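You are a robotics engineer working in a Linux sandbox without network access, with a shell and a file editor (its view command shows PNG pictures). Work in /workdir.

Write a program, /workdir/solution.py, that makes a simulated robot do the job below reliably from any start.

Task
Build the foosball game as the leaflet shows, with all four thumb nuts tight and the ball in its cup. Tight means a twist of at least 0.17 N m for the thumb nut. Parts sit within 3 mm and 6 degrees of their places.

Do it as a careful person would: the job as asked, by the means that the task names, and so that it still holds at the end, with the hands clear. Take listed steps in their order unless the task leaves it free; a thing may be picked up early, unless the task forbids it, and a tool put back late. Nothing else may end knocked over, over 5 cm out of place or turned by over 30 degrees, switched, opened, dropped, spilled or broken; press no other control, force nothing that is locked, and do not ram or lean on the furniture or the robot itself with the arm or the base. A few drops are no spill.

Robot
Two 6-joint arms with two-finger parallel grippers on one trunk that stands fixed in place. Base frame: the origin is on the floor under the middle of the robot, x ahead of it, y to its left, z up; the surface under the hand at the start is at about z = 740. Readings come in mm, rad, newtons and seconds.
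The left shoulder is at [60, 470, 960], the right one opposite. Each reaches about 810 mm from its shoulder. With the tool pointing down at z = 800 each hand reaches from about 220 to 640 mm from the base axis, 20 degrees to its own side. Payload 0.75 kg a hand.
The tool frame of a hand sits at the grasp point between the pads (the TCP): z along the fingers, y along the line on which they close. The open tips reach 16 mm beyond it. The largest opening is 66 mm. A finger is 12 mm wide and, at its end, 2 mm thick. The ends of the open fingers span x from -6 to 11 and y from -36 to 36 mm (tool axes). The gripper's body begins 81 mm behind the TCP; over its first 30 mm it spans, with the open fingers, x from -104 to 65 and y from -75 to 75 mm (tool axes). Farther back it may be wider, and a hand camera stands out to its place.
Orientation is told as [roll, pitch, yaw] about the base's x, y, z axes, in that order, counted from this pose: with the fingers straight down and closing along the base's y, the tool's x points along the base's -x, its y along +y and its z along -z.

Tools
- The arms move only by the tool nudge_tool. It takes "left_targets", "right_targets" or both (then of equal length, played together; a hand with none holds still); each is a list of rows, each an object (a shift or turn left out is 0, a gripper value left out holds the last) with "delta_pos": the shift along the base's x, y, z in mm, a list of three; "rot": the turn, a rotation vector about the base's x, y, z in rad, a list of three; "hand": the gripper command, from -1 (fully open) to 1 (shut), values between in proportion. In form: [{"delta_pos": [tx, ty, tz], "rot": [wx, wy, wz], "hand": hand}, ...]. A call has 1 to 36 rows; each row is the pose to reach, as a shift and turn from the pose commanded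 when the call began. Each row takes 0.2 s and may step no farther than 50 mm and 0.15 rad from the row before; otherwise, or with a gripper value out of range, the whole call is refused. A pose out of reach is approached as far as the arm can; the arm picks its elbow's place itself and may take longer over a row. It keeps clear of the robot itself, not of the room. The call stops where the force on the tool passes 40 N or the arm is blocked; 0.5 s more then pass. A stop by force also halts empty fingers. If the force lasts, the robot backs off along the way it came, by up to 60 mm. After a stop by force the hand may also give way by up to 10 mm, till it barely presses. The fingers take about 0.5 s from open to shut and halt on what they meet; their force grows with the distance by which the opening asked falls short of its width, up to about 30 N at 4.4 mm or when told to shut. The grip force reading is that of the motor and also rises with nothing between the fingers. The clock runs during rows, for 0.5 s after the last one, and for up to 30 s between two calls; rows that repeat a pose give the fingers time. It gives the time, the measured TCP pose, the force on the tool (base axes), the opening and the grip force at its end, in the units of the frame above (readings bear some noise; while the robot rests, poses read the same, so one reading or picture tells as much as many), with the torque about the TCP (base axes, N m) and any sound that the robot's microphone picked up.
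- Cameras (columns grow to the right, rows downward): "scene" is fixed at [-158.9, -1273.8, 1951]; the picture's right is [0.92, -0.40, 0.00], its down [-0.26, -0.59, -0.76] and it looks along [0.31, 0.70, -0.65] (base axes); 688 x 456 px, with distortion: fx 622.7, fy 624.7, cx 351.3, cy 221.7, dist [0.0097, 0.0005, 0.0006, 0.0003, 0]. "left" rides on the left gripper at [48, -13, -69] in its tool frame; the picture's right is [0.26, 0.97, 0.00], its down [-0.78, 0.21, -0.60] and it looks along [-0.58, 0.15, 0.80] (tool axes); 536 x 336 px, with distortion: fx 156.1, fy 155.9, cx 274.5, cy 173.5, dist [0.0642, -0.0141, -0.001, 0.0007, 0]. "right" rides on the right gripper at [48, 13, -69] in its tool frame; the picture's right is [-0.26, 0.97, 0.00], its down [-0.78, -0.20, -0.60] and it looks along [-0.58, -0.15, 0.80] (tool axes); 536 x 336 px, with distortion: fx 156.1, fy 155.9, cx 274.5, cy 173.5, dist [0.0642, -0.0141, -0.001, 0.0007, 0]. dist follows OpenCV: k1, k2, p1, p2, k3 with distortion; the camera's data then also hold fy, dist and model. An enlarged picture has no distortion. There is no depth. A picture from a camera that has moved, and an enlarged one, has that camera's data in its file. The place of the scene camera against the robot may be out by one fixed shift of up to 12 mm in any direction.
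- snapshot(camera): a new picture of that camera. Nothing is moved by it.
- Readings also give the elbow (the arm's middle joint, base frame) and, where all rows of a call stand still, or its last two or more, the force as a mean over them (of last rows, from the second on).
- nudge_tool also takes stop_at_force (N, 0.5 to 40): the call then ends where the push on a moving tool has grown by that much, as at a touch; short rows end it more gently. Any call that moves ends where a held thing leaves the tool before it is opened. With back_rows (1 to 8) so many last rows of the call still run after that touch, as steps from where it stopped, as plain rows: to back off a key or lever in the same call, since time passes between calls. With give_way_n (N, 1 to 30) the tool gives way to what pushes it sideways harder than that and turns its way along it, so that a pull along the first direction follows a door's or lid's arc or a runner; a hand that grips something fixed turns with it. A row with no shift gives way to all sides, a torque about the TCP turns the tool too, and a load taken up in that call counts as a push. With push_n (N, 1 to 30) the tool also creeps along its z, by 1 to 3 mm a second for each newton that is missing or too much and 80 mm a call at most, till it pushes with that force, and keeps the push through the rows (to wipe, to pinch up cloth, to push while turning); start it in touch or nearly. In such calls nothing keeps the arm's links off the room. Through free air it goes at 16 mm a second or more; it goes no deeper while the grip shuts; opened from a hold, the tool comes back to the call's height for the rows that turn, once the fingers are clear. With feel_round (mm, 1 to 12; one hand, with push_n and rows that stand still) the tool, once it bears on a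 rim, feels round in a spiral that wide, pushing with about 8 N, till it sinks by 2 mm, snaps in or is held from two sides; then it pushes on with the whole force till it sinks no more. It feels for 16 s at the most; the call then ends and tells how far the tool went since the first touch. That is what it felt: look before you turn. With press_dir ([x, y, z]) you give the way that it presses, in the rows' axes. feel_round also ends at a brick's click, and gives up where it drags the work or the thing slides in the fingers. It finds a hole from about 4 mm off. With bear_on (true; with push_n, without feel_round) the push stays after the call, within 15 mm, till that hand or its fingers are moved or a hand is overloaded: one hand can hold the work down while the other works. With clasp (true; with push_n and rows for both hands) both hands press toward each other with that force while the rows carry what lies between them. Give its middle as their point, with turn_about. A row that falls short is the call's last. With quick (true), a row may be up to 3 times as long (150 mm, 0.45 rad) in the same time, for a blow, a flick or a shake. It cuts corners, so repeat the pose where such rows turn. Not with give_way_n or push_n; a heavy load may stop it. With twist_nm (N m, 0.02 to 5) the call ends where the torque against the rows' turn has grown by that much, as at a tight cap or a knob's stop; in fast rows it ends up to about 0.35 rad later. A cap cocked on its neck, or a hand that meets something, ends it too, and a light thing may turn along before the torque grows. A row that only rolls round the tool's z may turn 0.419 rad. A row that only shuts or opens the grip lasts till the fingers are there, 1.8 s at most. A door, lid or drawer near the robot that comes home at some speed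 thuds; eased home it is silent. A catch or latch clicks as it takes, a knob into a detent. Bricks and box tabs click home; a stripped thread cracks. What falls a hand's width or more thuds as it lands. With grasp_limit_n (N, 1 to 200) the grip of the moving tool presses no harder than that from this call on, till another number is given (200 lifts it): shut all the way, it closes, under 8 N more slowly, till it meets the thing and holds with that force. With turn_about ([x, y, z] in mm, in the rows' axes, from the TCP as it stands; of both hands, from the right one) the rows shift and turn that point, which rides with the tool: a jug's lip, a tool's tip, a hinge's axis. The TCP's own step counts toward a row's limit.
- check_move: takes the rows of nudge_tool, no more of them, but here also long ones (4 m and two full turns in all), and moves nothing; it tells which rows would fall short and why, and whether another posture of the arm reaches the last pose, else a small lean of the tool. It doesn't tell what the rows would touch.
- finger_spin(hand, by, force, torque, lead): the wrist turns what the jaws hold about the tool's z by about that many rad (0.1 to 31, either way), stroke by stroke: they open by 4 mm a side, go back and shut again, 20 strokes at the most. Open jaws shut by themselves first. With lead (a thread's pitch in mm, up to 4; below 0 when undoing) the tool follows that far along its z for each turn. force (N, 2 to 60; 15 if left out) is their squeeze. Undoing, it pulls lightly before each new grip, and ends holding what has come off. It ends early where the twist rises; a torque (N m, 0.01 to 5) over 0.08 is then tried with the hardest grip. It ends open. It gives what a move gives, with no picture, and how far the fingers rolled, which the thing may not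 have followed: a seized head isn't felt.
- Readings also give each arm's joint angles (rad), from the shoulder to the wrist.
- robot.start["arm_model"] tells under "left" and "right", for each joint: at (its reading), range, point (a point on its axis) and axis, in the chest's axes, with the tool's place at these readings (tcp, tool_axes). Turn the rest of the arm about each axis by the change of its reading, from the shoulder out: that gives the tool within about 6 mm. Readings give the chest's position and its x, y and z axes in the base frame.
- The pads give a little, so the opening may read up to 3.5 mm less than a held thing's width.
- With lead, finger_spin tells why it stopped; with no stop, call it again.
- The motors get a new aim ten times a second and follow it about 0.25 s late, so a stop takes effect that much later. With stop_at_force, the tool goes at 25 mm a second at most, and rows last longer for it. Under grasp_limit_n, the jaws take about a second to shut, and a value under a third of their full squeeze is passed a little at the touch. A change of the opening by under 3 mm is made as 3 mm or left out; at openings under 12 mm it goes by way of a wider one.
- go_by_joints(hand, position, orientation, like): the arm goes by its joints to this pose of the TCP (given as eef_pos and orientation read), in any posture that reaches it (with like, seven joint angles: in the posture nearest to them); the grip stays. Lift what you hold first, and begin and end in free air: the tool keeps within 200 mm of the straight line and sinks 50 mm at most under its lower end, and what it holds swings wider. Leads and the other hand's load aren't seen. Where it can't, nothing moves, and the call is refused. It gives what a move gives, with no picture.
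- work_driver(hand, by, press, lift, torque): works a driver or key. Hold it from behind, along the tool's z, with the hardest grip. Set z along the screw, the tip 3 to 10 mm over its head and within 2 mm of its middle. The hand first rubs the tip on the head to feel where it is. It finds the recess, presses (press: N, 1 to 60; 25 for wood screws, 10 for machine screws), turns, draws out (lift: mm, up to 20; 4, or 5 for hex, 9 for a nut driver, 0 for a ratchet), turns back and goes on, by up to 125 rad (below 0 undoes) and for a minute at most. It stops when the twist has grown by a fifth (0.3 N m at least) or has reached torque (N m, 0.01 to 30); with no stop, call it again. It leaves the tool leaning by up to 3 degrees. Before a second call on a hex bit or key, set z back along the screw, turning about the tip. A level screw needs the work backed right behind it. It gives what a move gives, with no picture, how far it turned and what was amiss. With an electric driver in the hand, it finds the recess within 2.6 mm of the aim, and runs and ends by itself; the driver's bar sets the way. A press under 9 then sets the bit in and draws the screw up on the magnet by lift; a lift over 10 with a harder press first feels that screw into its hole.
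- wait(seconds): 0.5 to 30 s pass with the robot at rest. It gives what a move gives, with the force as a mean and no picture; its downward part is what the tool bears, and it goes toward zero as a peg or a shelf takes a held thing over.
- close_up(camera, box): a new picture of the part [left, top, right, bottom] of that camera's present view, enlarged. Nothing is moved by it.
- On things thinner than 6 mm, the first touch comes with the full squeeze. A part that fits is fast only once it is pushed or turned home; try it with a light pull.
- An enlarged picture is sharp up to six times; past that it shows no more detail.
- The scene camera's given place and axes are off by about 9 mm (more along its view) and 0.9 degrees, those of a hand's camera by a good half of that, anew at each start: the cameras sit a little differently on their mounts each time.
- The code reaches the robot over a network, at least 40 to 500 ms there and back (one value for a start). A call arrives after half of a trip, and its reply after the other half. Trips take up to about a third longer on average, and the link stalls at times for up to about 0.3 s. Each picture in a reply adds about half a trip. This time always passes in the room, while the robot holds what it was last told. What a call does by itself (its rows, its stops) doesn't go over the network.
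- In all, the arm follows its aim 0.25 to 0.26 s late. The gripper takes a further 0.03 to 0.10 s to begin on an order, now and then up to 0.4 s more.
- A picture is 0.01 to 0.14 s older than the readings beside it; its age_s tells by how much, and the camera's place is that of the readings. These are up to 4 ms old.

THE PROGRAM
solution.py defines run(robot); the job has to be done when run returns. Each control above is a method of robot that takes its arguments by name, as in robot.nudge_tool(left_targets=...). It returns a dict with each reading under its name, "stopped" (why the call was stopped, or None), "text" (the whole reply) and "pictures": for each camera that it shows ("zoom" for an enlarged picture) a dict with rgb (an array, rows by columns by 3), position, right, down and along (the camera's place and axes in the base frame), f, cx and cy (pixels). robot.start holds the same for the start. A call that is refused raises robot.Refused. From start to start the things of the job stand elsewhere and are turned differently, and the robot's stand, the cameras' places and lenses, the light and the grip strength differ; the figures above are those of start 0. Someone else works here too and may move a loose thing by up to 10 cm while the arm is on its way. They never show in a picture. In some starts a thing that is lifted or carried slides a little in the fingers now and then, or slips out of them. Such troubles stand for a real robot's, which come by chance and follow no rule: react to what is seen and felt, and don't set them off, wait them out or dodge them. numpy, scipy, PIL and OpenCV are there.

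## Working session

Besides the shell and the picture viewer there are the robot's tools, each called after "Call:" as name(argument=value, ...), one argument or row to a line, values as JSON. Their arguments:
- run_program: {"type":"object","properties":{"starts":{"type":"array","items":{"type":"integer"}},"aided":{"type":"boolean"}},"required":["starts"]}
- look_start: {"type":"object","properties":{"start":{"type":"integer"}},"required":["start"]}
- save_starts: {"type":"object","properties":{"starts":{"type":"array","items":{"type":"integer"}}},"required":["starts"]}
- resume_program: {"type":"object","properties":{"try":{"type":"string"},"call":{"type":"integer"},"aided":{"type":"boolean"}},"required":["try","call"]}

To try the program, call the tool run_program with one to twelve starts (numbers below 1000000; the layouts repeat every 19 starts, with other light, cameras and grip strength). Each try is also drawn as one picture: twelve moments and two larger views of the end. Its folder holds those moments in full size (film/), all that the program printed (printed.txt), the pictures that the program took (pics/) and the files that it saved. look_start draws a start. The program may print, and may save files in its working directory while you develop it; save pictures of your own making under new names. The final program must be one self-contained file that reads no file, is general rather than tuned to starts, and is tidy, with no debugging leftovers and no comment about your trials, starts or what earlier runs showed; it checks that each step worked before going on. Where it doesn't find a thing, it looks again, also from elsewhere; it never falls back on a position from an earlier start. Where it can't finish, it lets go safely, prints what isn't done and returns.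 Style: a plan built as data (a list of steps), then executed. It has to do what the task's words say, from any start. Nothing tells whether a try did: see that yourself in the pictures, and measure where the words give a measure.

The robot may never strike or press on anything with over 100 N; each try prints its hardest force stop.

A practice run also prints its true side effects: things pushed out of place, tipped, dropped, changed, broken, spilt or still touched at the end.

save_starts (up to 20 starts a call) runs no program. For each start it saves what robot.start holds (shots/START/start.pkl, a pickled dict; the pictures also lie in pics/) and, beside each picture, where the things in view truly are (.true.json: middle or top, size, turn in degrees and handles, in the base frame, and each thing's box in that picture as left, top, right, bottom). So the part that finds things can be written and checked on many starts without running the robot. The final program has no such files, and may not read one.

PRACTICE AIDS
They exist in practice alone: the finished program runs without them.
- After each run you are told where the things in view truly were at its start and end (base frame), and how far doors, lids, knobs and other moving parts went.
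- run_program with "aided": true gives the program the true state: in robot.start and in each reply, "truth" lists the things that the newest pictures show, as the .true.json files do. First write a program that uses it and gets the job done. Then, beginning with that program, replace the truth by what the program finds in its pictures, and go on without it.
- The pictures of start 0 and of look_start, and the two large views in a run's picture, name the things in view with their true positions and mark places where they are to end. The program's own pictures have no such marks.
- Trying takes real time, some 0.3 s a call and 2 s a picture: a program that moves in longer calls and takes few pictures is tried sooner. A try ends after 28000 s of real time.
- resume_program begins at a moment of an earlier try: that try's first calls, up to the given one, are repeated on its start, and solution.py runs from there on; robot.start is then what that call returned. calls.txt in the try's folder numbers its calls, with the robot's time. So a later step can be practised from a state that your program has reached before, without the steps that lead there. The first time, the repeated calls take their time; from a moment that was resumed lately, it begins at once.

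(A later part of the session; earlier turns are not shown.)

```bash
cd /workdir; python3 -c "
import json,pickle,numpy as np
for s in range(14):
    d=pickle.load(open(f'shots/{s}/start.pkl','rb'))
    T={}
    for c in ('scene',):
        th=json.load(open(f'shots/{s}/pics/000_{c}.true.json'))['things']
    m=d['arm_model']
    p=np.array(m['left']['point'])
    sc=d['pictures']['scene']
    print(s,len(th),'sh',m['left']['point'][1],m['right']['point'][1],d['chest position'],'L',np.round(np.linalg.norm(p[3]-p[1]),1),np.round(np.linalg.norm(p[5]-p[3]),1),d['left_eef_pos'],d['right_eef_pos'],'cam',sc['position'],sc['f'],d['pictures']['left']['f'],d['pictures']['left']['rgb'].shape)
    if s>=9:
        print('   ','; '.join('%s %s y%d t%d'%(''.join(w[0] for w in t['name'].split()),[int(v) for v in t['centre']],t['yaw'],t['tilt']) for t in th))
from PIL import Image
W,H=688,456
im=Image.new('RGB',(W*3,H*2))
for s in range(5):
    im.paste(Image.open(f'shots/{s+9}/pics/000_scene.png'),((s%3)*W,(s//3)*H))
im.save('/tmp/m.png')
"
```

```text
0 16 sh [60.0, 470.0, 0.0] [60.0, -470.0, 0.0] [-0.0, 0.0, 960.2] L 305.8 300.0 [287.7, -11.2, 979.7] [322.7, -370.4, 1031.8] cam [ -158.9 -1273.8  1951. ] 622.7 156.1 (336, 536, 3)
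1 16 sh [60.0, 470.0, 0.0] [60.0, -470.0, 0.0] [0.0, -0.0, 960.1] L 305.8 300.0 [288.2, 8.4, 1056.5] [390.4, -367.3, 1016.9] cam [ 118.4  782.8 1409.3] 517.7 156.1 (336, 536, 3)
2 16 sh [60.0, 470.0, 0.0] [60.0, -470.0, 0.0] [0.1, 0.1, 959.9] L 305.9 300.0 [348.4, 48.9, 979.9] [326.0, -261.4, 1068.5] cam [ -57.4 -360.6 1644.9] 488.5 156.1 (336, 536, 3)
3 16 sh [60.0, 470.0, 0.0] [60.0, -470.0, 0.0] [0.1, -0.0, 960.0] L 305.8 300.0 [406.6, 571.6, 968.4] [275.5, -383.0, 1041.7] cam [ 168.2 -643.2 1651.6] 449.5 156.1 (336, 536, 3)
4 16 sh [60.0, 470.0, 0.0] [60.0, -470.0, 0.0] [0.0, -0.1, 960.2] L 305.9 300.0 [286.4, -20.2, 979.4] [351.2, -347.0, 1026.6] cam [-120.  -785.8 1882.7] 622.7 156.1 (336, 536, 3)
5 16 sh [60.0, 470.0, 0.0] [60.0, -470.0, 0.0] [0.0, 0.1, 959.9] L 305.9 300.0 [344.0, 76.4, 980.1] [354.5, -220.4, 1048.3] cam [ 335.2  809.5 1447.6] 449.8 156.1 (336, 536, 3)
6 16 sh [60.0, 470.0, 0.0] [60.0, -470.0, 0.0] [-0.1, 0.0, 960.2] L 305.8 300.1 [351.9, 1.4, 979.4] [386.8, -361.8, 1086.2] cam [-117.2  894.9 2275.5] 622.7 156.1 (336, 536, 3)
7 16 sh [60.0, 470.0, 0.0] [60.0, -470.0, 0.0] [-0.1, 0.2, 960.2] L 305.9 300.0 [403.6, 581.5, 965.8] [356.2, -356.3, 1082.3] cam [  10.   576.6 1736.1] 491.6 156.1 (336, 536, 3)
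8 16 sh [60.0, 470.0, 0.0] [60.0, -470.0, 0.0] [-0.0, 0.1, 960.2] L 305.9 300.0 [409.9, 559.0, 971.1] [288.8, -367.3, 1111.4] cam [ 321.8  884.9 1466.2] 563.0 156.1 (336, 536, 3)
9 16 sh [60.0, 470.0, 0.0] [60.0, -470.0, 0.0] [0.1, -0.1, 960.0] L 305.8 300.0 [286.8, 29.3, 1065.5] [387.1, -357.1, 1082.0] cam [ 316.8 -598.  1667.7] 433.2 156.1 (336, 536, 3)
    fc [601, -65, 791] y174 t0; rkr [532, 398, 787] y-87 t9; bfr [581, 347, 787] y93 t0; rfr [537, 293, 787] y-87 t0; bkr [586, 242, 787] y93 t9; sr [490, -242, 761] y-4 t3; g [528, -340, 773] y-90 t0; rsb [592, -373, 760] y0 t0; sr [550, -287, 762] y0 t0; g [525, -396, 773] y-176 t0; bsb [667, -390, 760] y-89 t0; yb [687, -451, 749] y151 t0; tn [425, -367, 756] y-168 t0; tn [453, -458, 751] y-175 t90; tn [504, -454, 748] y-113 t0; tn [467, -398, 756] y-90 t0
10 16 sh [60.0, 470.0, 0.0] [60.0, -470.0, 0.0] [0.0, -0.1, 960.0] L 305.8 300.0 [351.7, 4.6, 978.0] [303.6, -371.1, 1054.1] cam [ 278.9 -616.6 1691.9] 409.4 156.1 (336, 536, 3)
    fc [534, -66, 791] y-88 t0; rkr [476, 334, 787] y-94 t9; bfr [518, 278, 787] y86 t0; rfr [468, 229, 787] y-94 t0; bkr [511, 173, 787] y86 t9; sr [500, -293, 762] y0 t0; g [469, -397, 773] y164 t0; rsb [478, -502, 752] y89 t0; sr [500, -337, 762] y0 t0; g [478, -456, 773] y-90 t0; bsb [562, -408, 760] y-96 t0; yb [554, -457, 757] y31 t0; tn [373, -486, 756] y178 t0; tn [384, -383, 756] y100 t0; tn [630, -507, 751] y-10 t90; tn [417, -448, 756] y-90 t0
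11 16 sh [60.0, 470.0, 0.0] [60.0, -470.0, 0.0] [-0.1, 0.1, 960.2] L 305.8 300.0 [342.6, 82.2, 980.6] [347.3, -232.5, 1080.8] cam [ -15.8 -322.  1666.3] 445.4 156.1 (336, 536, 3)
    fc [451, 25, 791] y-177 t0; rkr [367, 474, 787] y-82 t9; bfr [419, 428, 787] y98 t0; rfr [380, 370, 787] y-82 t0; bkr [433, 324, 787] y98 t9; sr [367, -127, 762] y6 t0; g [379, -230, 773] y-88 t0; rsb [444, -261, 760] y2 t0; sr [398, -176, 762] y2 t0; g [381, -296, 773] y-88 t0; bsb [494, -252, 760] y-178 t0; yb [316, -222, 757] y-134 t0; tn [273, -236, 756] y-88 t0; tn [275, -292, 756] y-88 t0; tn [322, -277, 756] y159 t0; tn [368, -350, 748] y17 t0
12 16 sh [60.0, 470.0, 0.0] [60.0, -470.0, 0.0] [-0.1, 0.0, 960.0] L 305.8 300.0 [267.4, 110.0, 1073.5] [308.6, -171.7, 1105.0] cam [ 215.4 -552.9 1962.3] 570.0 156.1 (336, 536, 3)
    fc [572, 112, 791] y-10 t0; rkr [528, 564, 787] y-90 t9; bfr [575, 511, 787] y90 t0; rfr [529, 459, 787] y-90 t0; bkr [576, 406, 787] y90 t9; sr [558, -83, 762] y1 t0; g [537, -181, 773] y-89 t0; rsb [601, -213, 760] y1 t0; sr [558, -127, 762] y1 t0; g [538, -247, 773] y-89 t0; bsb [647, -212, 760] y1 t0; yb [694, -209, 758] y-89 t0; tn [612, -304, 748] y-1 t0; tn [413, -304, 748] y-124 t0; tn [415, -213, 756] y-150 t0; tn [525, -299, 748] y95 t0
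13 16 sh [60.0, 470.0, 0.0] [60.0, -470.0, 0.0] [0.2, -0.1, 959.8] L 305.8 300.0 [287.8, 11.8, 1053.4] [376.6, -383.8, 1057.6] cam [-257.1  603.9 1814.5] 622.7 156.1 (336, 536, 3)
    fc [466, -43, 791] y-172 t0; rkr [403, 372, 787] y-77 t9; bfr [460, 331, 787] y103 t0; rfr [427, 269, 787] y-77 t0; bkr [484, 228, 787] y103 t9; sr [481, -279, 762] y-3 t0; g [454, -375, 773] y-93 t0; rsb [516, -411, 760] y-3 t0; sr [479, -323, 762] y-3 t0; g [460, -434, 773] y2 t0; bsb [562, -414, 760] y-3 t0; yb [408, -499, 749] y95 t0; tn [348, -372, 756] y-93 t0; tn [342, -469, 756] y-58 t0; tn [393, -374, 756] y-93 t0; tn [406, -441, 756] y77 t0
```

View /tmp/m.png

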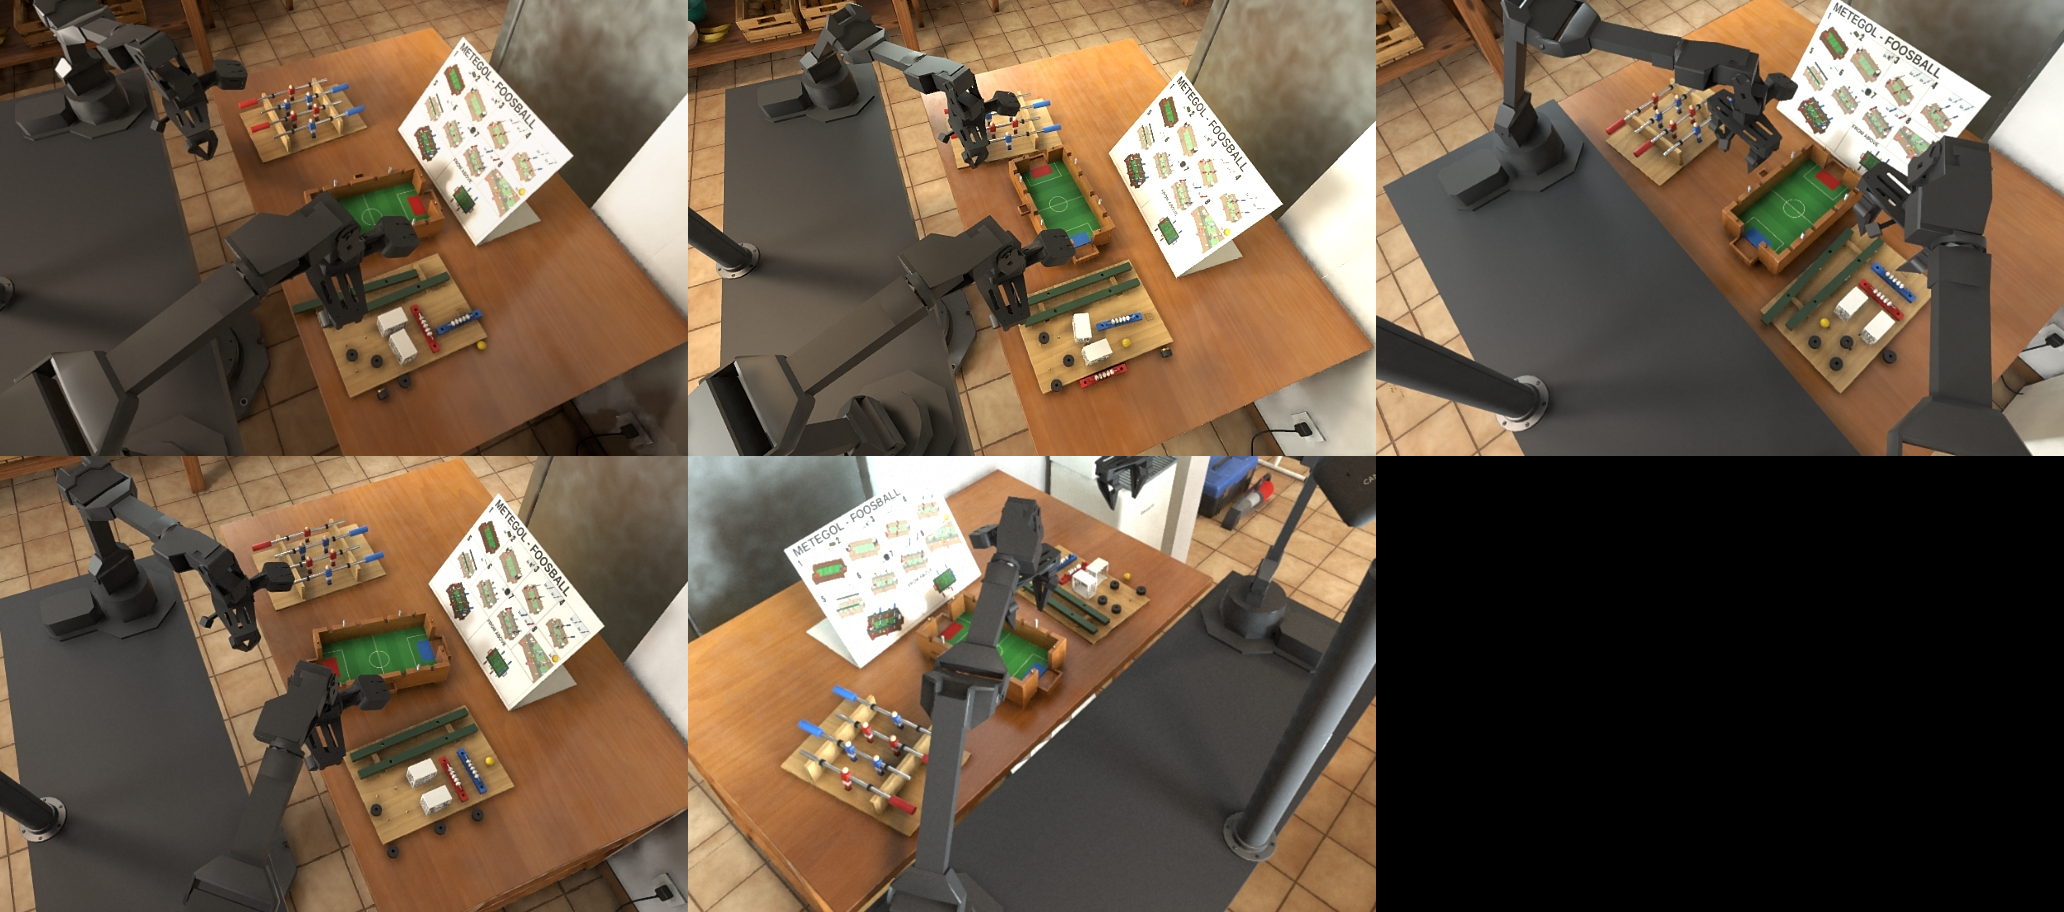

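```bash
mkdir -p /workdir/dev; cd /workdir
cat > dev/ex.py <<'EOF'
"""exploration helpers"""
import numpy as np, pickle, time, os
from scipy.spatial.transform import Rotation as Rot
R0=np.diag([-1.,1,-1])
def pose(r,h):
    return np.array(r[h+'_eef_pos']), Rot.from_euler('xyz',r[h+'_orientation']).as_matrix()@R0
LOG=[]
class Arm:
    def __init__(s,robot,h):
        s.robot,s.h=robot,h
        s.p,s.R=pose(robot.start,h); s.last=robot.start
    def go(s,p,R=None,hand=None,hold=1,step=40,quiet=False,**kw):
        R=s.R if R is None else R
        d=np.array(p)-s.p; w=Rot.from_matrix(R@s.R.T).as_rotvec()
        n=int(max(np.linalg.norm(d)/step,np.linalg.norm(w)/0.14))+1
        rows=[{'delta_pos':list(d*(i+1)/n),'rot':list(w*(i+1)/n)} for i in range(n)]
        rows+= [dict(rows[-1]) for _ in range(hold)]
        if hand is not None:
            for q in rows:q['hand']=hand
        r=s.robot.nudge_tool(**{s.h+'_targets':rows},**kw)
        s.p,s.R=np.array(p,float),R; s.last=r
        pm,Rm=pose(r,s.h)
        if not quiet: print(s.h,'cmd',np.round(s.p,1),'err',np.round(pm-s.p,1),np.round(np.degrees(Rot.from_matrix(Rm@R.T).as_rotvec()),2),'F',r[s.h+'_ft_force'],r[s.h+'_moment'],'open',r[s.h+'_opening'],r[s.h+'_grip_force'],r['stopped'],r['time_s'])
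        return r
    def shot(s,tag,target=None,half=100,camera=None):
        camera=camera or s.h
        if target is None:
            r=s.robot.snapshot(camera=camera); pic=r['pictures'][camera]
        else:
            if camera=='scene': c=s.robot.start['pictures']['scene']; P=c['position']; A=np.array([c['right'],c['down'],c['along']])
            else:
                c=s.robot.start['pictures'][camera]; p0,r0=pose(s.robot.start,s.h); p1,r1=pose(s.last,s.h)
                P=p1+r1@r0.T@(c['position']-p0); A=np.array([c['right'],c['down'],c['along']])@r0@r1.T
            v=A@(np.array(target)-P); u=np.array([c['cx'],c['cy']])+c['f']*v[:2]/v[2]
            H,W=c['rgb'].shape[:2]; hw=min(c['f']*half/v[2],W/2-1); hh=hw*H/W
            u=np.clip(u,[hw,hh],[W-hw,H-hh])
            r=s.robot.close_up(camera=camera,box=[float(u[0]-hw),float(u[1]-hh),float(u[0]+hw),float(u[1]+hh)]); pic=r['pictures']['zoom']
        LOG.append(dict(tag=tag,camera=camera,pic=pic,read={k:v for k,v in s.last.items() if k not in('pictures','text')},cmd=(s.p.copy(),s.R.copy()),truth=r.get('truth')))
        return pic
def save(name='log.pkl'): pickle.dump(LOG,open(name,'wb'))
def E(yaw,lean=0,to=0):
    """tool down, turned by yaw, its tip swung by lean toward azimuth `to`"""
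    a=np.radians(to)
    return Rot.from_rotvec(np.radians(lean)*np.array([np.sin(a),-np.cos(a),0])).as_matrix()@Rot.from_euler('z',yaw,degrees=True).as_matrix()@R0
EOF
cat > solution.py <<'EOF'
import sys; sys.path.insert(0,'/workdir/dev')
from ex import *
def run(robot):
    L,R=Arm(robot,'left'),Arm(robot,'right')
    C=[420,-17,790]
    L.go([400,330,960],E(0))
    for t,h in (([420,-17,790],230),([400,-340,750],220),([385,320,780],200)): L.shot('scene',t,h,'scene')
    L.shot('rack'); L.shot('rack',[385,320,780],190)
    L.go([330,330,900],E(0)); L.shot('rack',[385,340,780],150)
    L.go([385,420,900],E(-90)); L.shot('rack',[385,340,780],170); L.shot('rack',[385,390,790],90)
    L.go([385,470,850],E(-90,25,-90)); L.shot('rack',[370,399,790],150);L.shot('rack',[370,399,790],60)
    L.go([385,300,950],E(-90))
    for p,e in (([400,150,930],E(-90)),([400,60,920],E(-90)),([330,30,920],E(0)),([330,30,920],E(-45)),([400,60,900],E(-135)),([430,100,900],E(-180)),([400,40,900],E(-90,25,-50)),([350,100,900],E(45))):
        L.go(p,e); L.shot('cab'); L.shot('cab',C,200)
    L.go([400,200,900],E(-90)); L.shot('end',[420,130,780],90)
    L.go([400,330,980],E(0))
    for p,e in (([400,-160,930],E(90)),([400,-80,920],E(90)),([330,-60,920],E(0)),([330,-60,920],E(45)),([400,-80,900],E(135)),([430,-120,900],E(180)),([400,-60,900],E(90,25,50)),([350,-120,900],E(-45))):
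        R.go(p,e); R.shot('cab'); R.shot('cab',C,200)
    R.go([320,-17,880],E(0)); R.shot('cup',[330,-17,800],60)
    R.go([420,-170,880],E(90)); R.shot('end',[420,-165,780],70)
    R.go([400,-340,930],E(0)); R.shot('tray'); R.shot('tray',[400,-340,750],220)
    R.go([380,-300,860],E(-90)); R.shot('goal',[378,-340,773],60);R.shot('bars',[465,-373,760],90); R.shot('nut',[312,-362,756],50)
    R.go([370,-420,860],E(90)); R.shot('goal',[378,-406,773],60); R.shot('rail',[400,-260,762],180)
    R.go([340,-373,860],E(0)); R.shot('goal',[378,-373,773],80); R.shot('bars',[465,-373,760],80)
    R.go([520,-373,860],E(170)); R.shot('goal',[378,-373,773],80); R.shot('bars',[465,-373,760],80)
    R.go([420,-373,950],E(0))
    R.shot('grip',[420,-373,1000],130,'scene')
    for h in (-1,0,1):
        R.go(R.p,hand=h,hold=3); R.shot('fing'); R.shot('fing',R.p,50)
    R.go(R.p,E(90)); R.shot('grip',[420,-373,1000],130,'scene')
    save()
EOF
```

```text
(no output)
```

Call:
run_program(
  starts=[7],
  aided=true,
)

```text
start 7: the program ran to its end; ended at 108 s after 99 calls; force stops 0; side effects: none; picture: runs/005_start7/film.png
truly, at the start (base frame, mm): foosball cabinet middle [420.0, -17.0, 791.0], turned -90.0 degrees; red keeper rod middle [370.0, 399.0, 787.0], turned -93.0 degrees; blue forward rod middle [413.0, 343.0, 787.0], turned 87.0 degrees; red forward rod middle [364.0, 294.0, 787.0], turned -93.0 degrees; blue keeper rod middle [407.0, 238.0, 787.0], turned 87.0 degrees; side rail middle [400.0, -243.0, 762.0], turned 0.0 degrees; goal middle [378.0, -340.0, 773.0], turned -90.0 degrees; red score bar middle [442.0, -373.0, 760.0], turned 0.0 degrees; side rail middle [422.0, -275.0, 762.0], turned 0.0 degrees; goal middle [378.0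, -406.0, 773.0], turned -90.0 degrees; blue score bar middle [488.0, -373.0, 760.0], turned 0.0 degrees; yellow ball middle [535.0, -370.0, 758.0], turned -90.0 degrees; thumb nut middle [272.0, -342.0, 756.0], turned -90.0 degrees; thumb nut middle [273.0, -454.0, 748.0], turned 12.0 degrees; thumb nut middle [533.0, -438.0, 756.0], turned 117.0 degrees; thumb nut middle [312.0, -362.0, 756.0], turned 71.0 degrees
truly, at the end (base frame, mm): foosball cabinet middle [420.0, -17.0, 791.0], turned -90.0 degrees; red keeper rod middle [370.0, 399.0, 787.0], turned -93.0 degrees; blue forward rod middle [413.0, 343.0, 787.0], turned 87.0 degrees; red forward rod middle [364.0, 294.0, 787.0], turned -93.0 degrees; blue keeper rod middle [407.0, 238.0, 787.0], turned 87.0 degrees; side rail middle [400.0, -243.0, 762.0], turned 0.0 degrees; goal middle [378.0, -340.0, 773.0], turned -90.0 degrees; red score bar middle [442.0, -373.0, 760.0], turned 0.0 degrees; side rail middle [422.0, -275.0, 762.0], turned 0.0 degrees; goal middle [378.0, -406.0, 773.0], turned -90.0 degrees; blue score bar middle [488.0, -373.0, 760.0], turned 0.0 degrees; yellow ball middle [535.0, -370.0, 758.0], turned -90.0 degrees; thumb nut middle [272.0, -342.0, 756.0], turned -90.0 degrees; thumb nut middle [273.0, -454.0, 748.0], turned 12.0 degrees; thumb nut middle [533.0, -438.0, 756.0], turned 117.0 degrees; thumb nut middle [312.0, -362.0, 756.0], turned 71.0 degrees
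 -13.2, -2.1] [0.16, -0.26, 0.07] open 65.9 0.1 None 46.8
right cmd [330. -60. 920.] err [  0.   -0.9 -11.9] [-1.49  0.52  0.01] F [9.8, 14.6, -0.8] [-0.06, 0.18, -0.02] open 65.9 0.0 None 50.3
right cmd [330. -60. 920.] err [ -1.7  -1.5 -11.6] [-0.85  0.69 -0.19] F [8.2, 13.5, -2.1] [-0.1, 0.0, 0.01] open 65.9 0.0 None 52.5
right cmd [400. -80. 900.] err [-2.4 -1.9 -3. ] [-0.73  1.54 -0.29] F [-12.1, -13.4, -1.1] [0.17, -0.28, -0.04] open 65.9 0.0 None 56.0
right cmd [ 430. -120.  900.] err [ -3.2  -1.  -13.9] [-1.71  2.41 -0.34] F [12.7, 12.0, -1.6] [-0.07, 0.19, -0.05] open 65.9 0.0 None 58.2
right cmd [400. -60. 900.] err [ -1.8  -2.3 -12.7] [-0.69  1.45  0.69] F [10.9, 12.8, -3.8] [-0.16, 0.22, 0.0] open 65.9 0.0 None 61.7
right cmd [ 350. -120.  900.] err [-1.1  0.1 -3. ] [-1.13 -0.41  0.71] F [4.5, 6.5, 1.5] [0.05, -0.17, 0.06] open 65.9 0.0 None 66.2
right cmd [320. -17. 880.] err [-1.7 -4.3 -3.2] [-0.92 -0.29 -0.12] F [-8.9, -16.3, -1.2] [0.23, -0.23, 0.0] open 65.9 0.0 None 68.4
right cmd [ 420. -170.  880.] err [ -2.7  -1.4 -11.5] [-0.51  1.72 -0.11] F [12.5, 11.3, -2.3] [-0.22, 0.11, 0.01] open 65.9 0.1 None 71.7
right cmd [ 400. -340.  930.] err [-0.2  0.6 -4.5] [-0.06  0.29  0.46] F [11.9, 5.0, -1.4] [-0.01, -0.33, 0.07] open 65.9 0.1 None 75.0
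right cmd [ 380. -300.  860.] err [ 0.  -1.3  2.6] [-0.92  0.   -0.01] F [-1.9, -1.1, 1.3] [0.09, -0.18, 0.05] open 65.9 0.1 None 78.5
right cmd [ 370. -420.  860.] err [-0.7  1.2 -1.5] [0.57 1.32 0.02] F [9.7, 1.8, -5.2] [0.05, -0.24, -0.04] open 65.9 0.1 None 84.2
right cmd [ 340. -373.  860.] err [-1.5 -0.9 -1.1] [-0.    0.29  0.11] F [10.3, 2.8, -1.8] [-0.02, 0.26, 0.0] open 65.9 0.0 None 87.8
right cmd [ 520. -373.  860.] err [-5.  -0.2 -2.5] [-0.27  1.79  0.01] F [-13.7, -2.2, -0.1] [0.13, -0.27, -0.07] open 65.9 0.0 None 93.2
right cmd [ 420. -373.  950.] err [ 1.  -0.3 -5. ] [ 0.11  0.52 -0.  ] F [12.9, 3.5, -0.8] [0.16, -0.26, -0.01] open 65.9 0.1 None 98.7
right cmd [ 420. -373.  950.] err [ 0.7 -0.4 -5.1] [ 0.11  0.57 -0.  ] F [11.6, 3.0, -1.2] [0.17, -0.25, -0.02] open 65.9 0.0 None 100.2
right cmd [ 420. -373.  950.] err [-0.8 -0.6 -4.4] [ 0.11  0.52 -0.  ] F [11.2, 3.3, 0.9] [-0.05, 0.28, -0.05] open 33.1 0.1 None 102.1
right cmd [ 420. -373.  950.] err [-1.  -0.7 -4.4] [ 0.11  0.52 -0.  ] F [8.6, 1.7, -0.4] [-0.02, 0.26, 0.04] open 0.0 16.8 None 104.0
right cmd [ 420. -373.  950.] err [-3.2 -0.1 -2.9] [ 0.46  1.43 -0.38] F [-6.4, -1.2, -3.8] [0.11, -0.16, -0.06] open 0.0 16.9 None 107.4
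```

```bash
cd /workdir; ls -la runs/005_start7/log.pkl; cat > dev/mont.py <<'EOF'
import numpy as np, cv2
def mont(ims,cols=3,out='/tmp/m.png',scale=1.0,labels=None):
    ims=[cv2.resize(i,None,fx=scale,fy=scale,interpolation=cv2.INTER_AREA if scale<1 else cv2.INTER_CUBIC) if scale!=1 else i for i in ims]
    H=max(i.shape[0] for i in ims);W=max(i.shape[1] for i in ims)
    M=np.zeros((H*((len(ims)+cols-1)//cols),W*cols,3),np.uint8)
    for k,i in enumerate(ims):
        y,x=k//cols*H,k%cols*W
        M[y:y+i.shape[0],x:x+i.shape[1]]=i
        cv2.putText(M,str(labels[k] if labels is not None else k),(x+4,y+16),0,0.55,(255,255,0),2)
    cv2.imwrite(out,M[...,::-1])
EOF
python3 -c "
import sys;sys.path.insert(0,'dev')
import pickle;from mont import *
L=pickle.load(open('runs/005_start7/log.pkl','rb'))
print([(i,l['tag'],l['camera']) for i,l in enumerate(L)])
idx=[i for i,l in enumerate(L) if l['tag'] in('cup','end','goal','bars','nut','rail')]
mont([L[i]['pic']['rgb'] for i in idx],3,labels=idx)
idx=[i for i,l in enumerate(L) if l['tag'] in('fing',)]+[8,9,6]
mont([L[i]['pic']['rgb'] for i in idx],3,out='/tmp/m2.png',labels=idx)
"
```

```text
-rw-r--r-- 1 agent agent 36599209 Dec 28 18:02 runs/005_start7/log.pkl
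[(0, 'scene', 'scene'), (1, 'scene', 'scene'), (2, 'scene', 'scene'), (3, 'rack', 'left'), (4, 'rack', 'left'), (5, 'rack', 'left'), (6, 'rack', 'left'), (7, 'rack', 'left'), (8, 'rack', 'left'), (9, 'rack', 'left'), (10, 'cab', 'left'), (11, 'cab', 'left'), (12, 'cab', 'left'), (13, 'cab', 'left'), (14, 'cab', 'left'), (15, 'cab', 'left'), (16, 'cab', 'left'), (17, 'cab', 'left'), (18, 'cab', 'left'), (19, 'cab', 'left'), (20, 'cab', 'left'), (21, 'cab', 'left'), (22, 'cab', 'left'), (23, 'cab', 'left'), (24, 'cab', 'left'), (25, 'cab', 'left'), (26, 'end', 'left'), (27, 'cab', 'right'), (28, 'cab', 'right'), (29, 'cab', 'right'), (30, 'cab', 'right'), (31, 'cab', 'right'), (32, 'cab', 'right'), (33, 'cab', 'right'), (34, 'cab', 'right'), (35, 'cab', 'right'), (36, 'cab', 'right'), (37, 'cab', 'right'), (38, 'cab', 'right'), (39, 'cab', 'right'), (40, 'cab', 'right'), (41, 'cab', 'right'), (42, 'cab', 'right'), (43, 'cup', 'right'), (44, 'end', 'right'), (45, 'tray', 'right'), (46, 'tray', 'right'), (47, 'goal', 'right'), (48, 'bars', 'right'), (49, 'nut', 'right'), (50, 'goal', 'right'), (51, 'rail', 'right'), (52, 'goal', 'right'), (53, 'bars', 'right'), (54, 'goal', 'right'), (55, 'bars', 'right'), (56, 'grip', 'scene'), (57, 'fing', 'right'), (58, 'fing', 'right'), (59, 'fing', 'right'), (60, 'fing', 'right'), (61, 'fing', 'right'), (62, 'fing', 'right'), (63, 'grip', 'scene')]
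```

View /tmp/m.png

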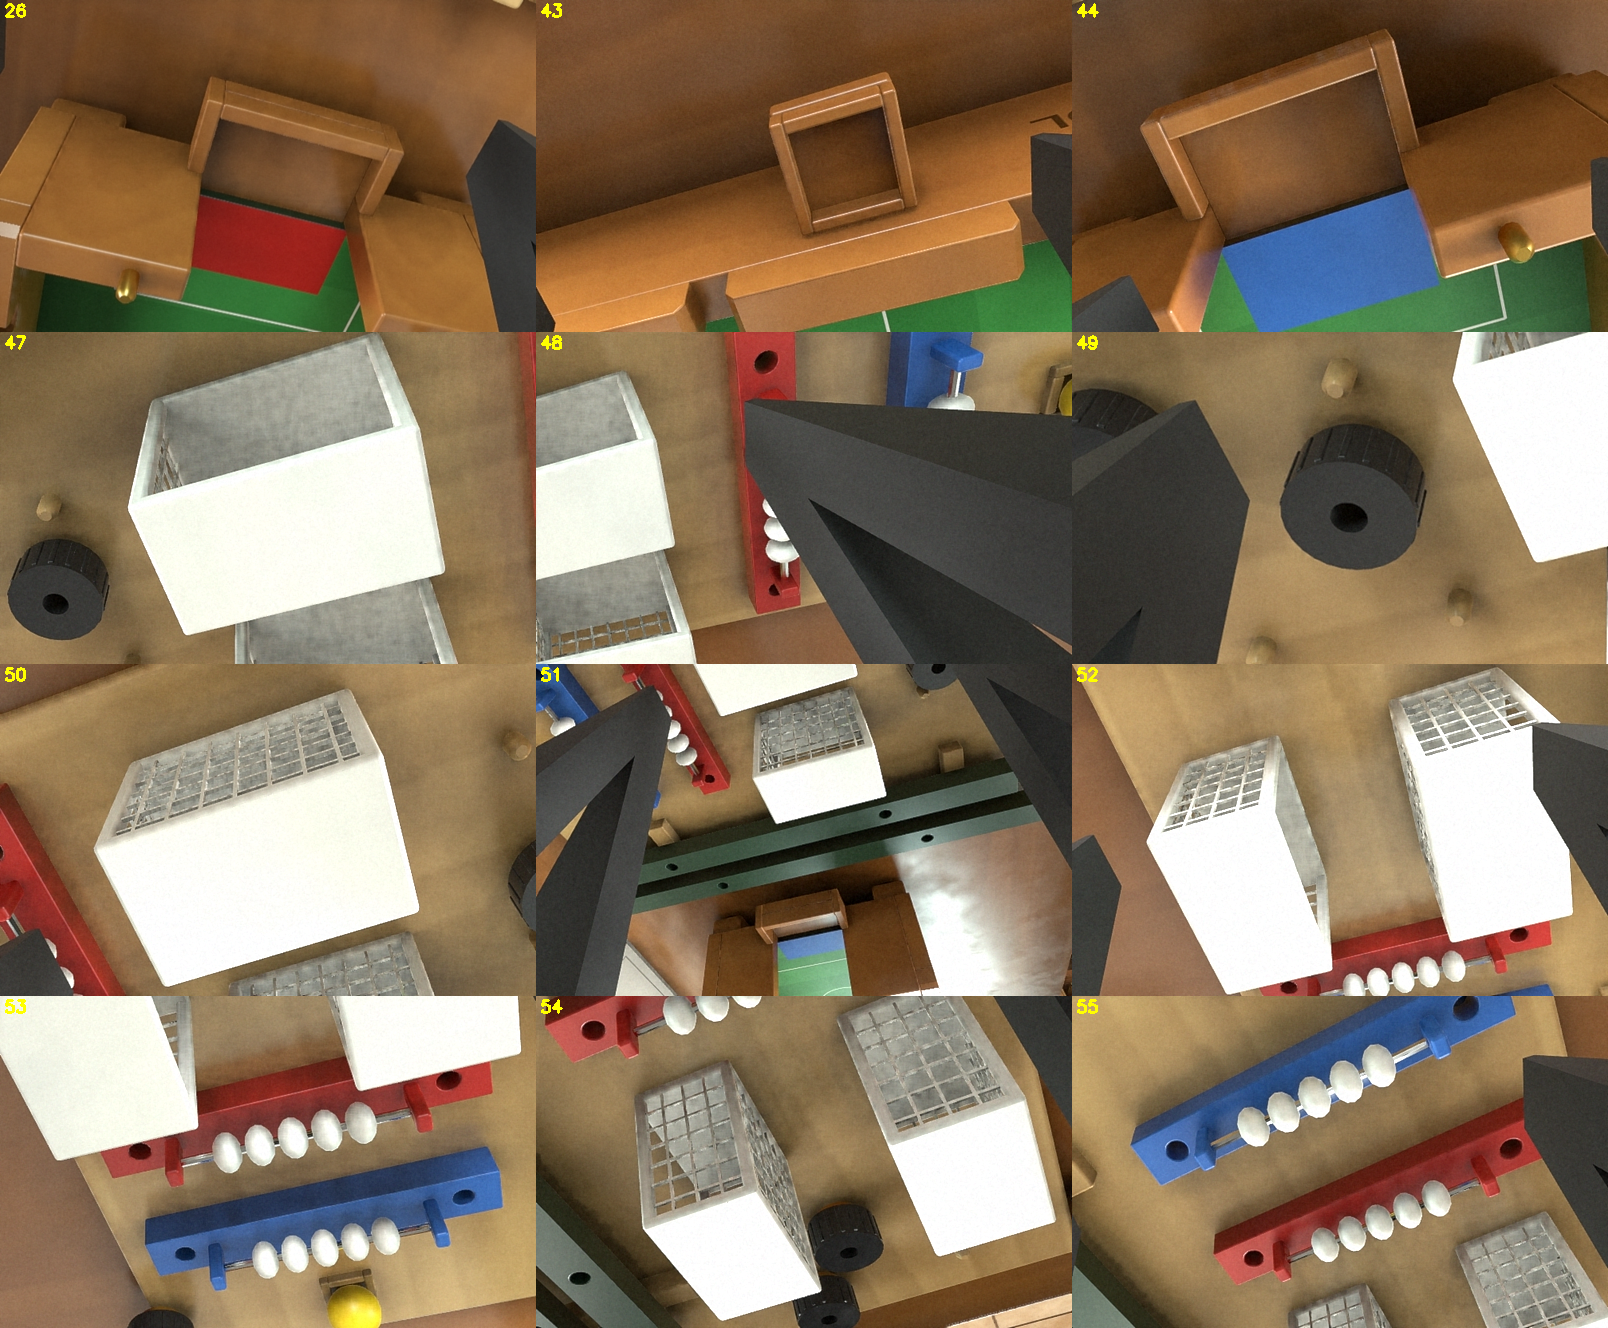

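View /tmp/m2.png

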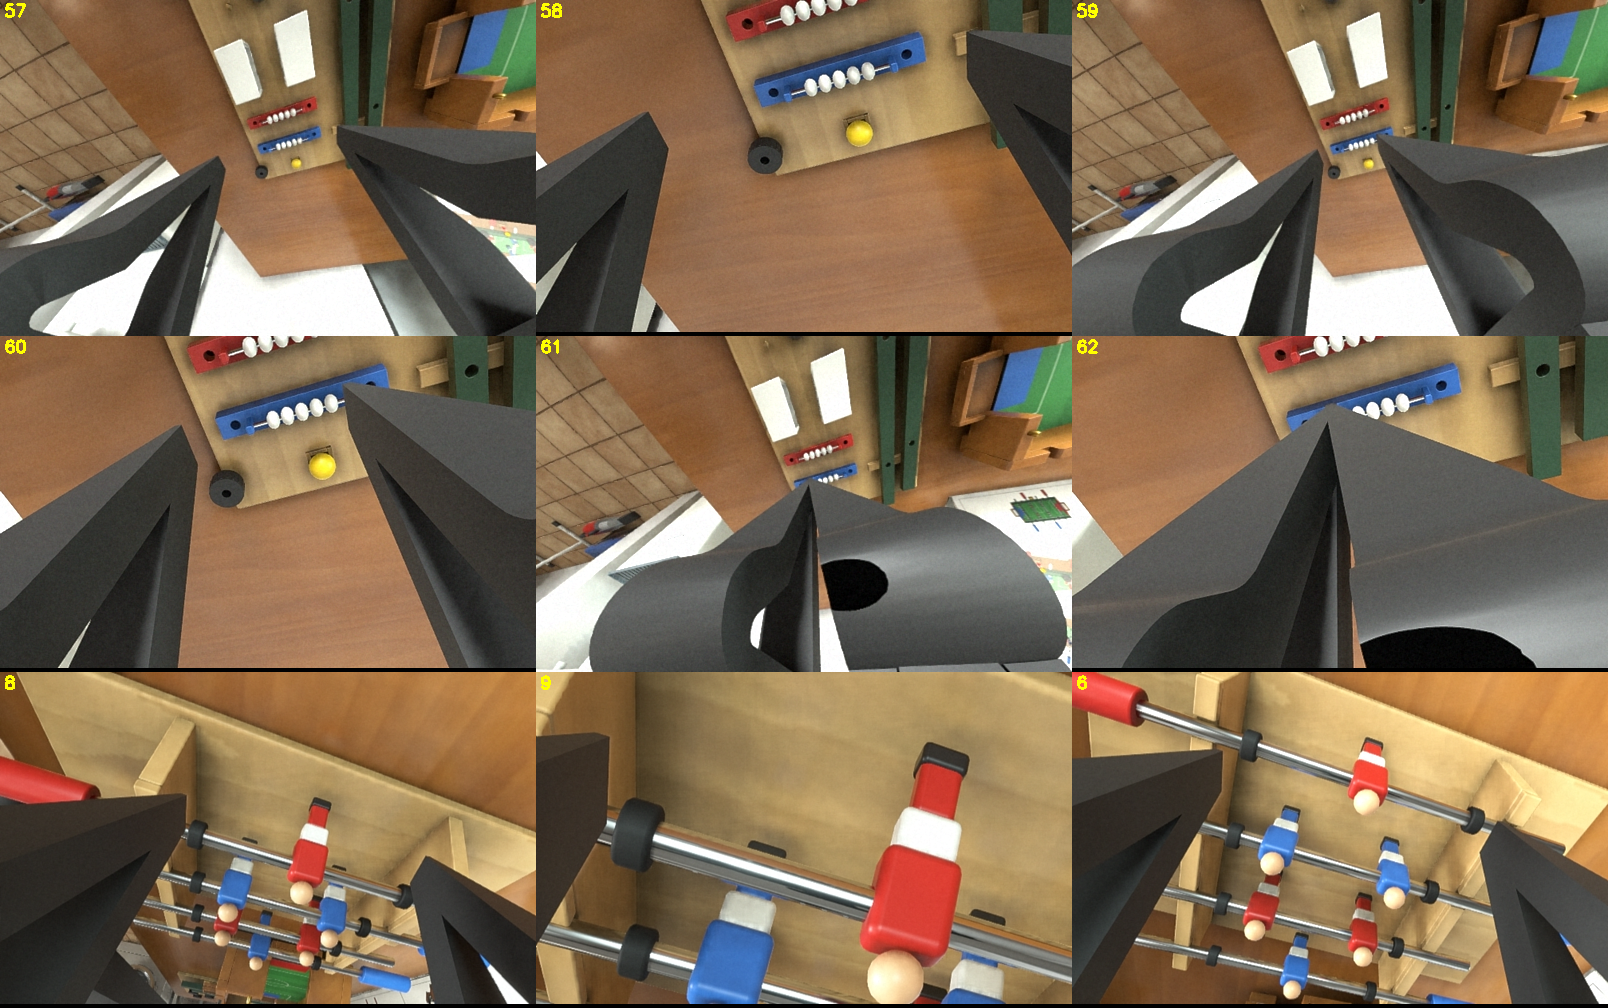

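```bash
cd /workdir; python3 -c "
import sys;sys.path.insert(0,'dev')
import pickle;from mont import *
L=pickle.load(open('runs/005_start7/log.pkl','rb'))
mont([L[0]['pic']['rgb']],1,scale=2)
idx=[11,13,15,19,21,23,28,32,40]
mont([L[i]['pic']['rgb'] for i in idx],3,out='/tmp/m2.png',labels=idx)
print({k:v for k,v in L[0]['pic'].items() if k!='rgb'})
"
```

```text
{'position': array([  10. ,  576.6, 1736.1]), 'right': array([-0.8435, -0.5372,  0.    ]), 'down': array([-0.4365,  0.6855, -0.5827]), 'along': array([ 0.313 , -0.4915, -0.8127]), 'f': 1769.8, 'cx': 383.9, 'cy': 277.4, 'age_s': 0.102}
```

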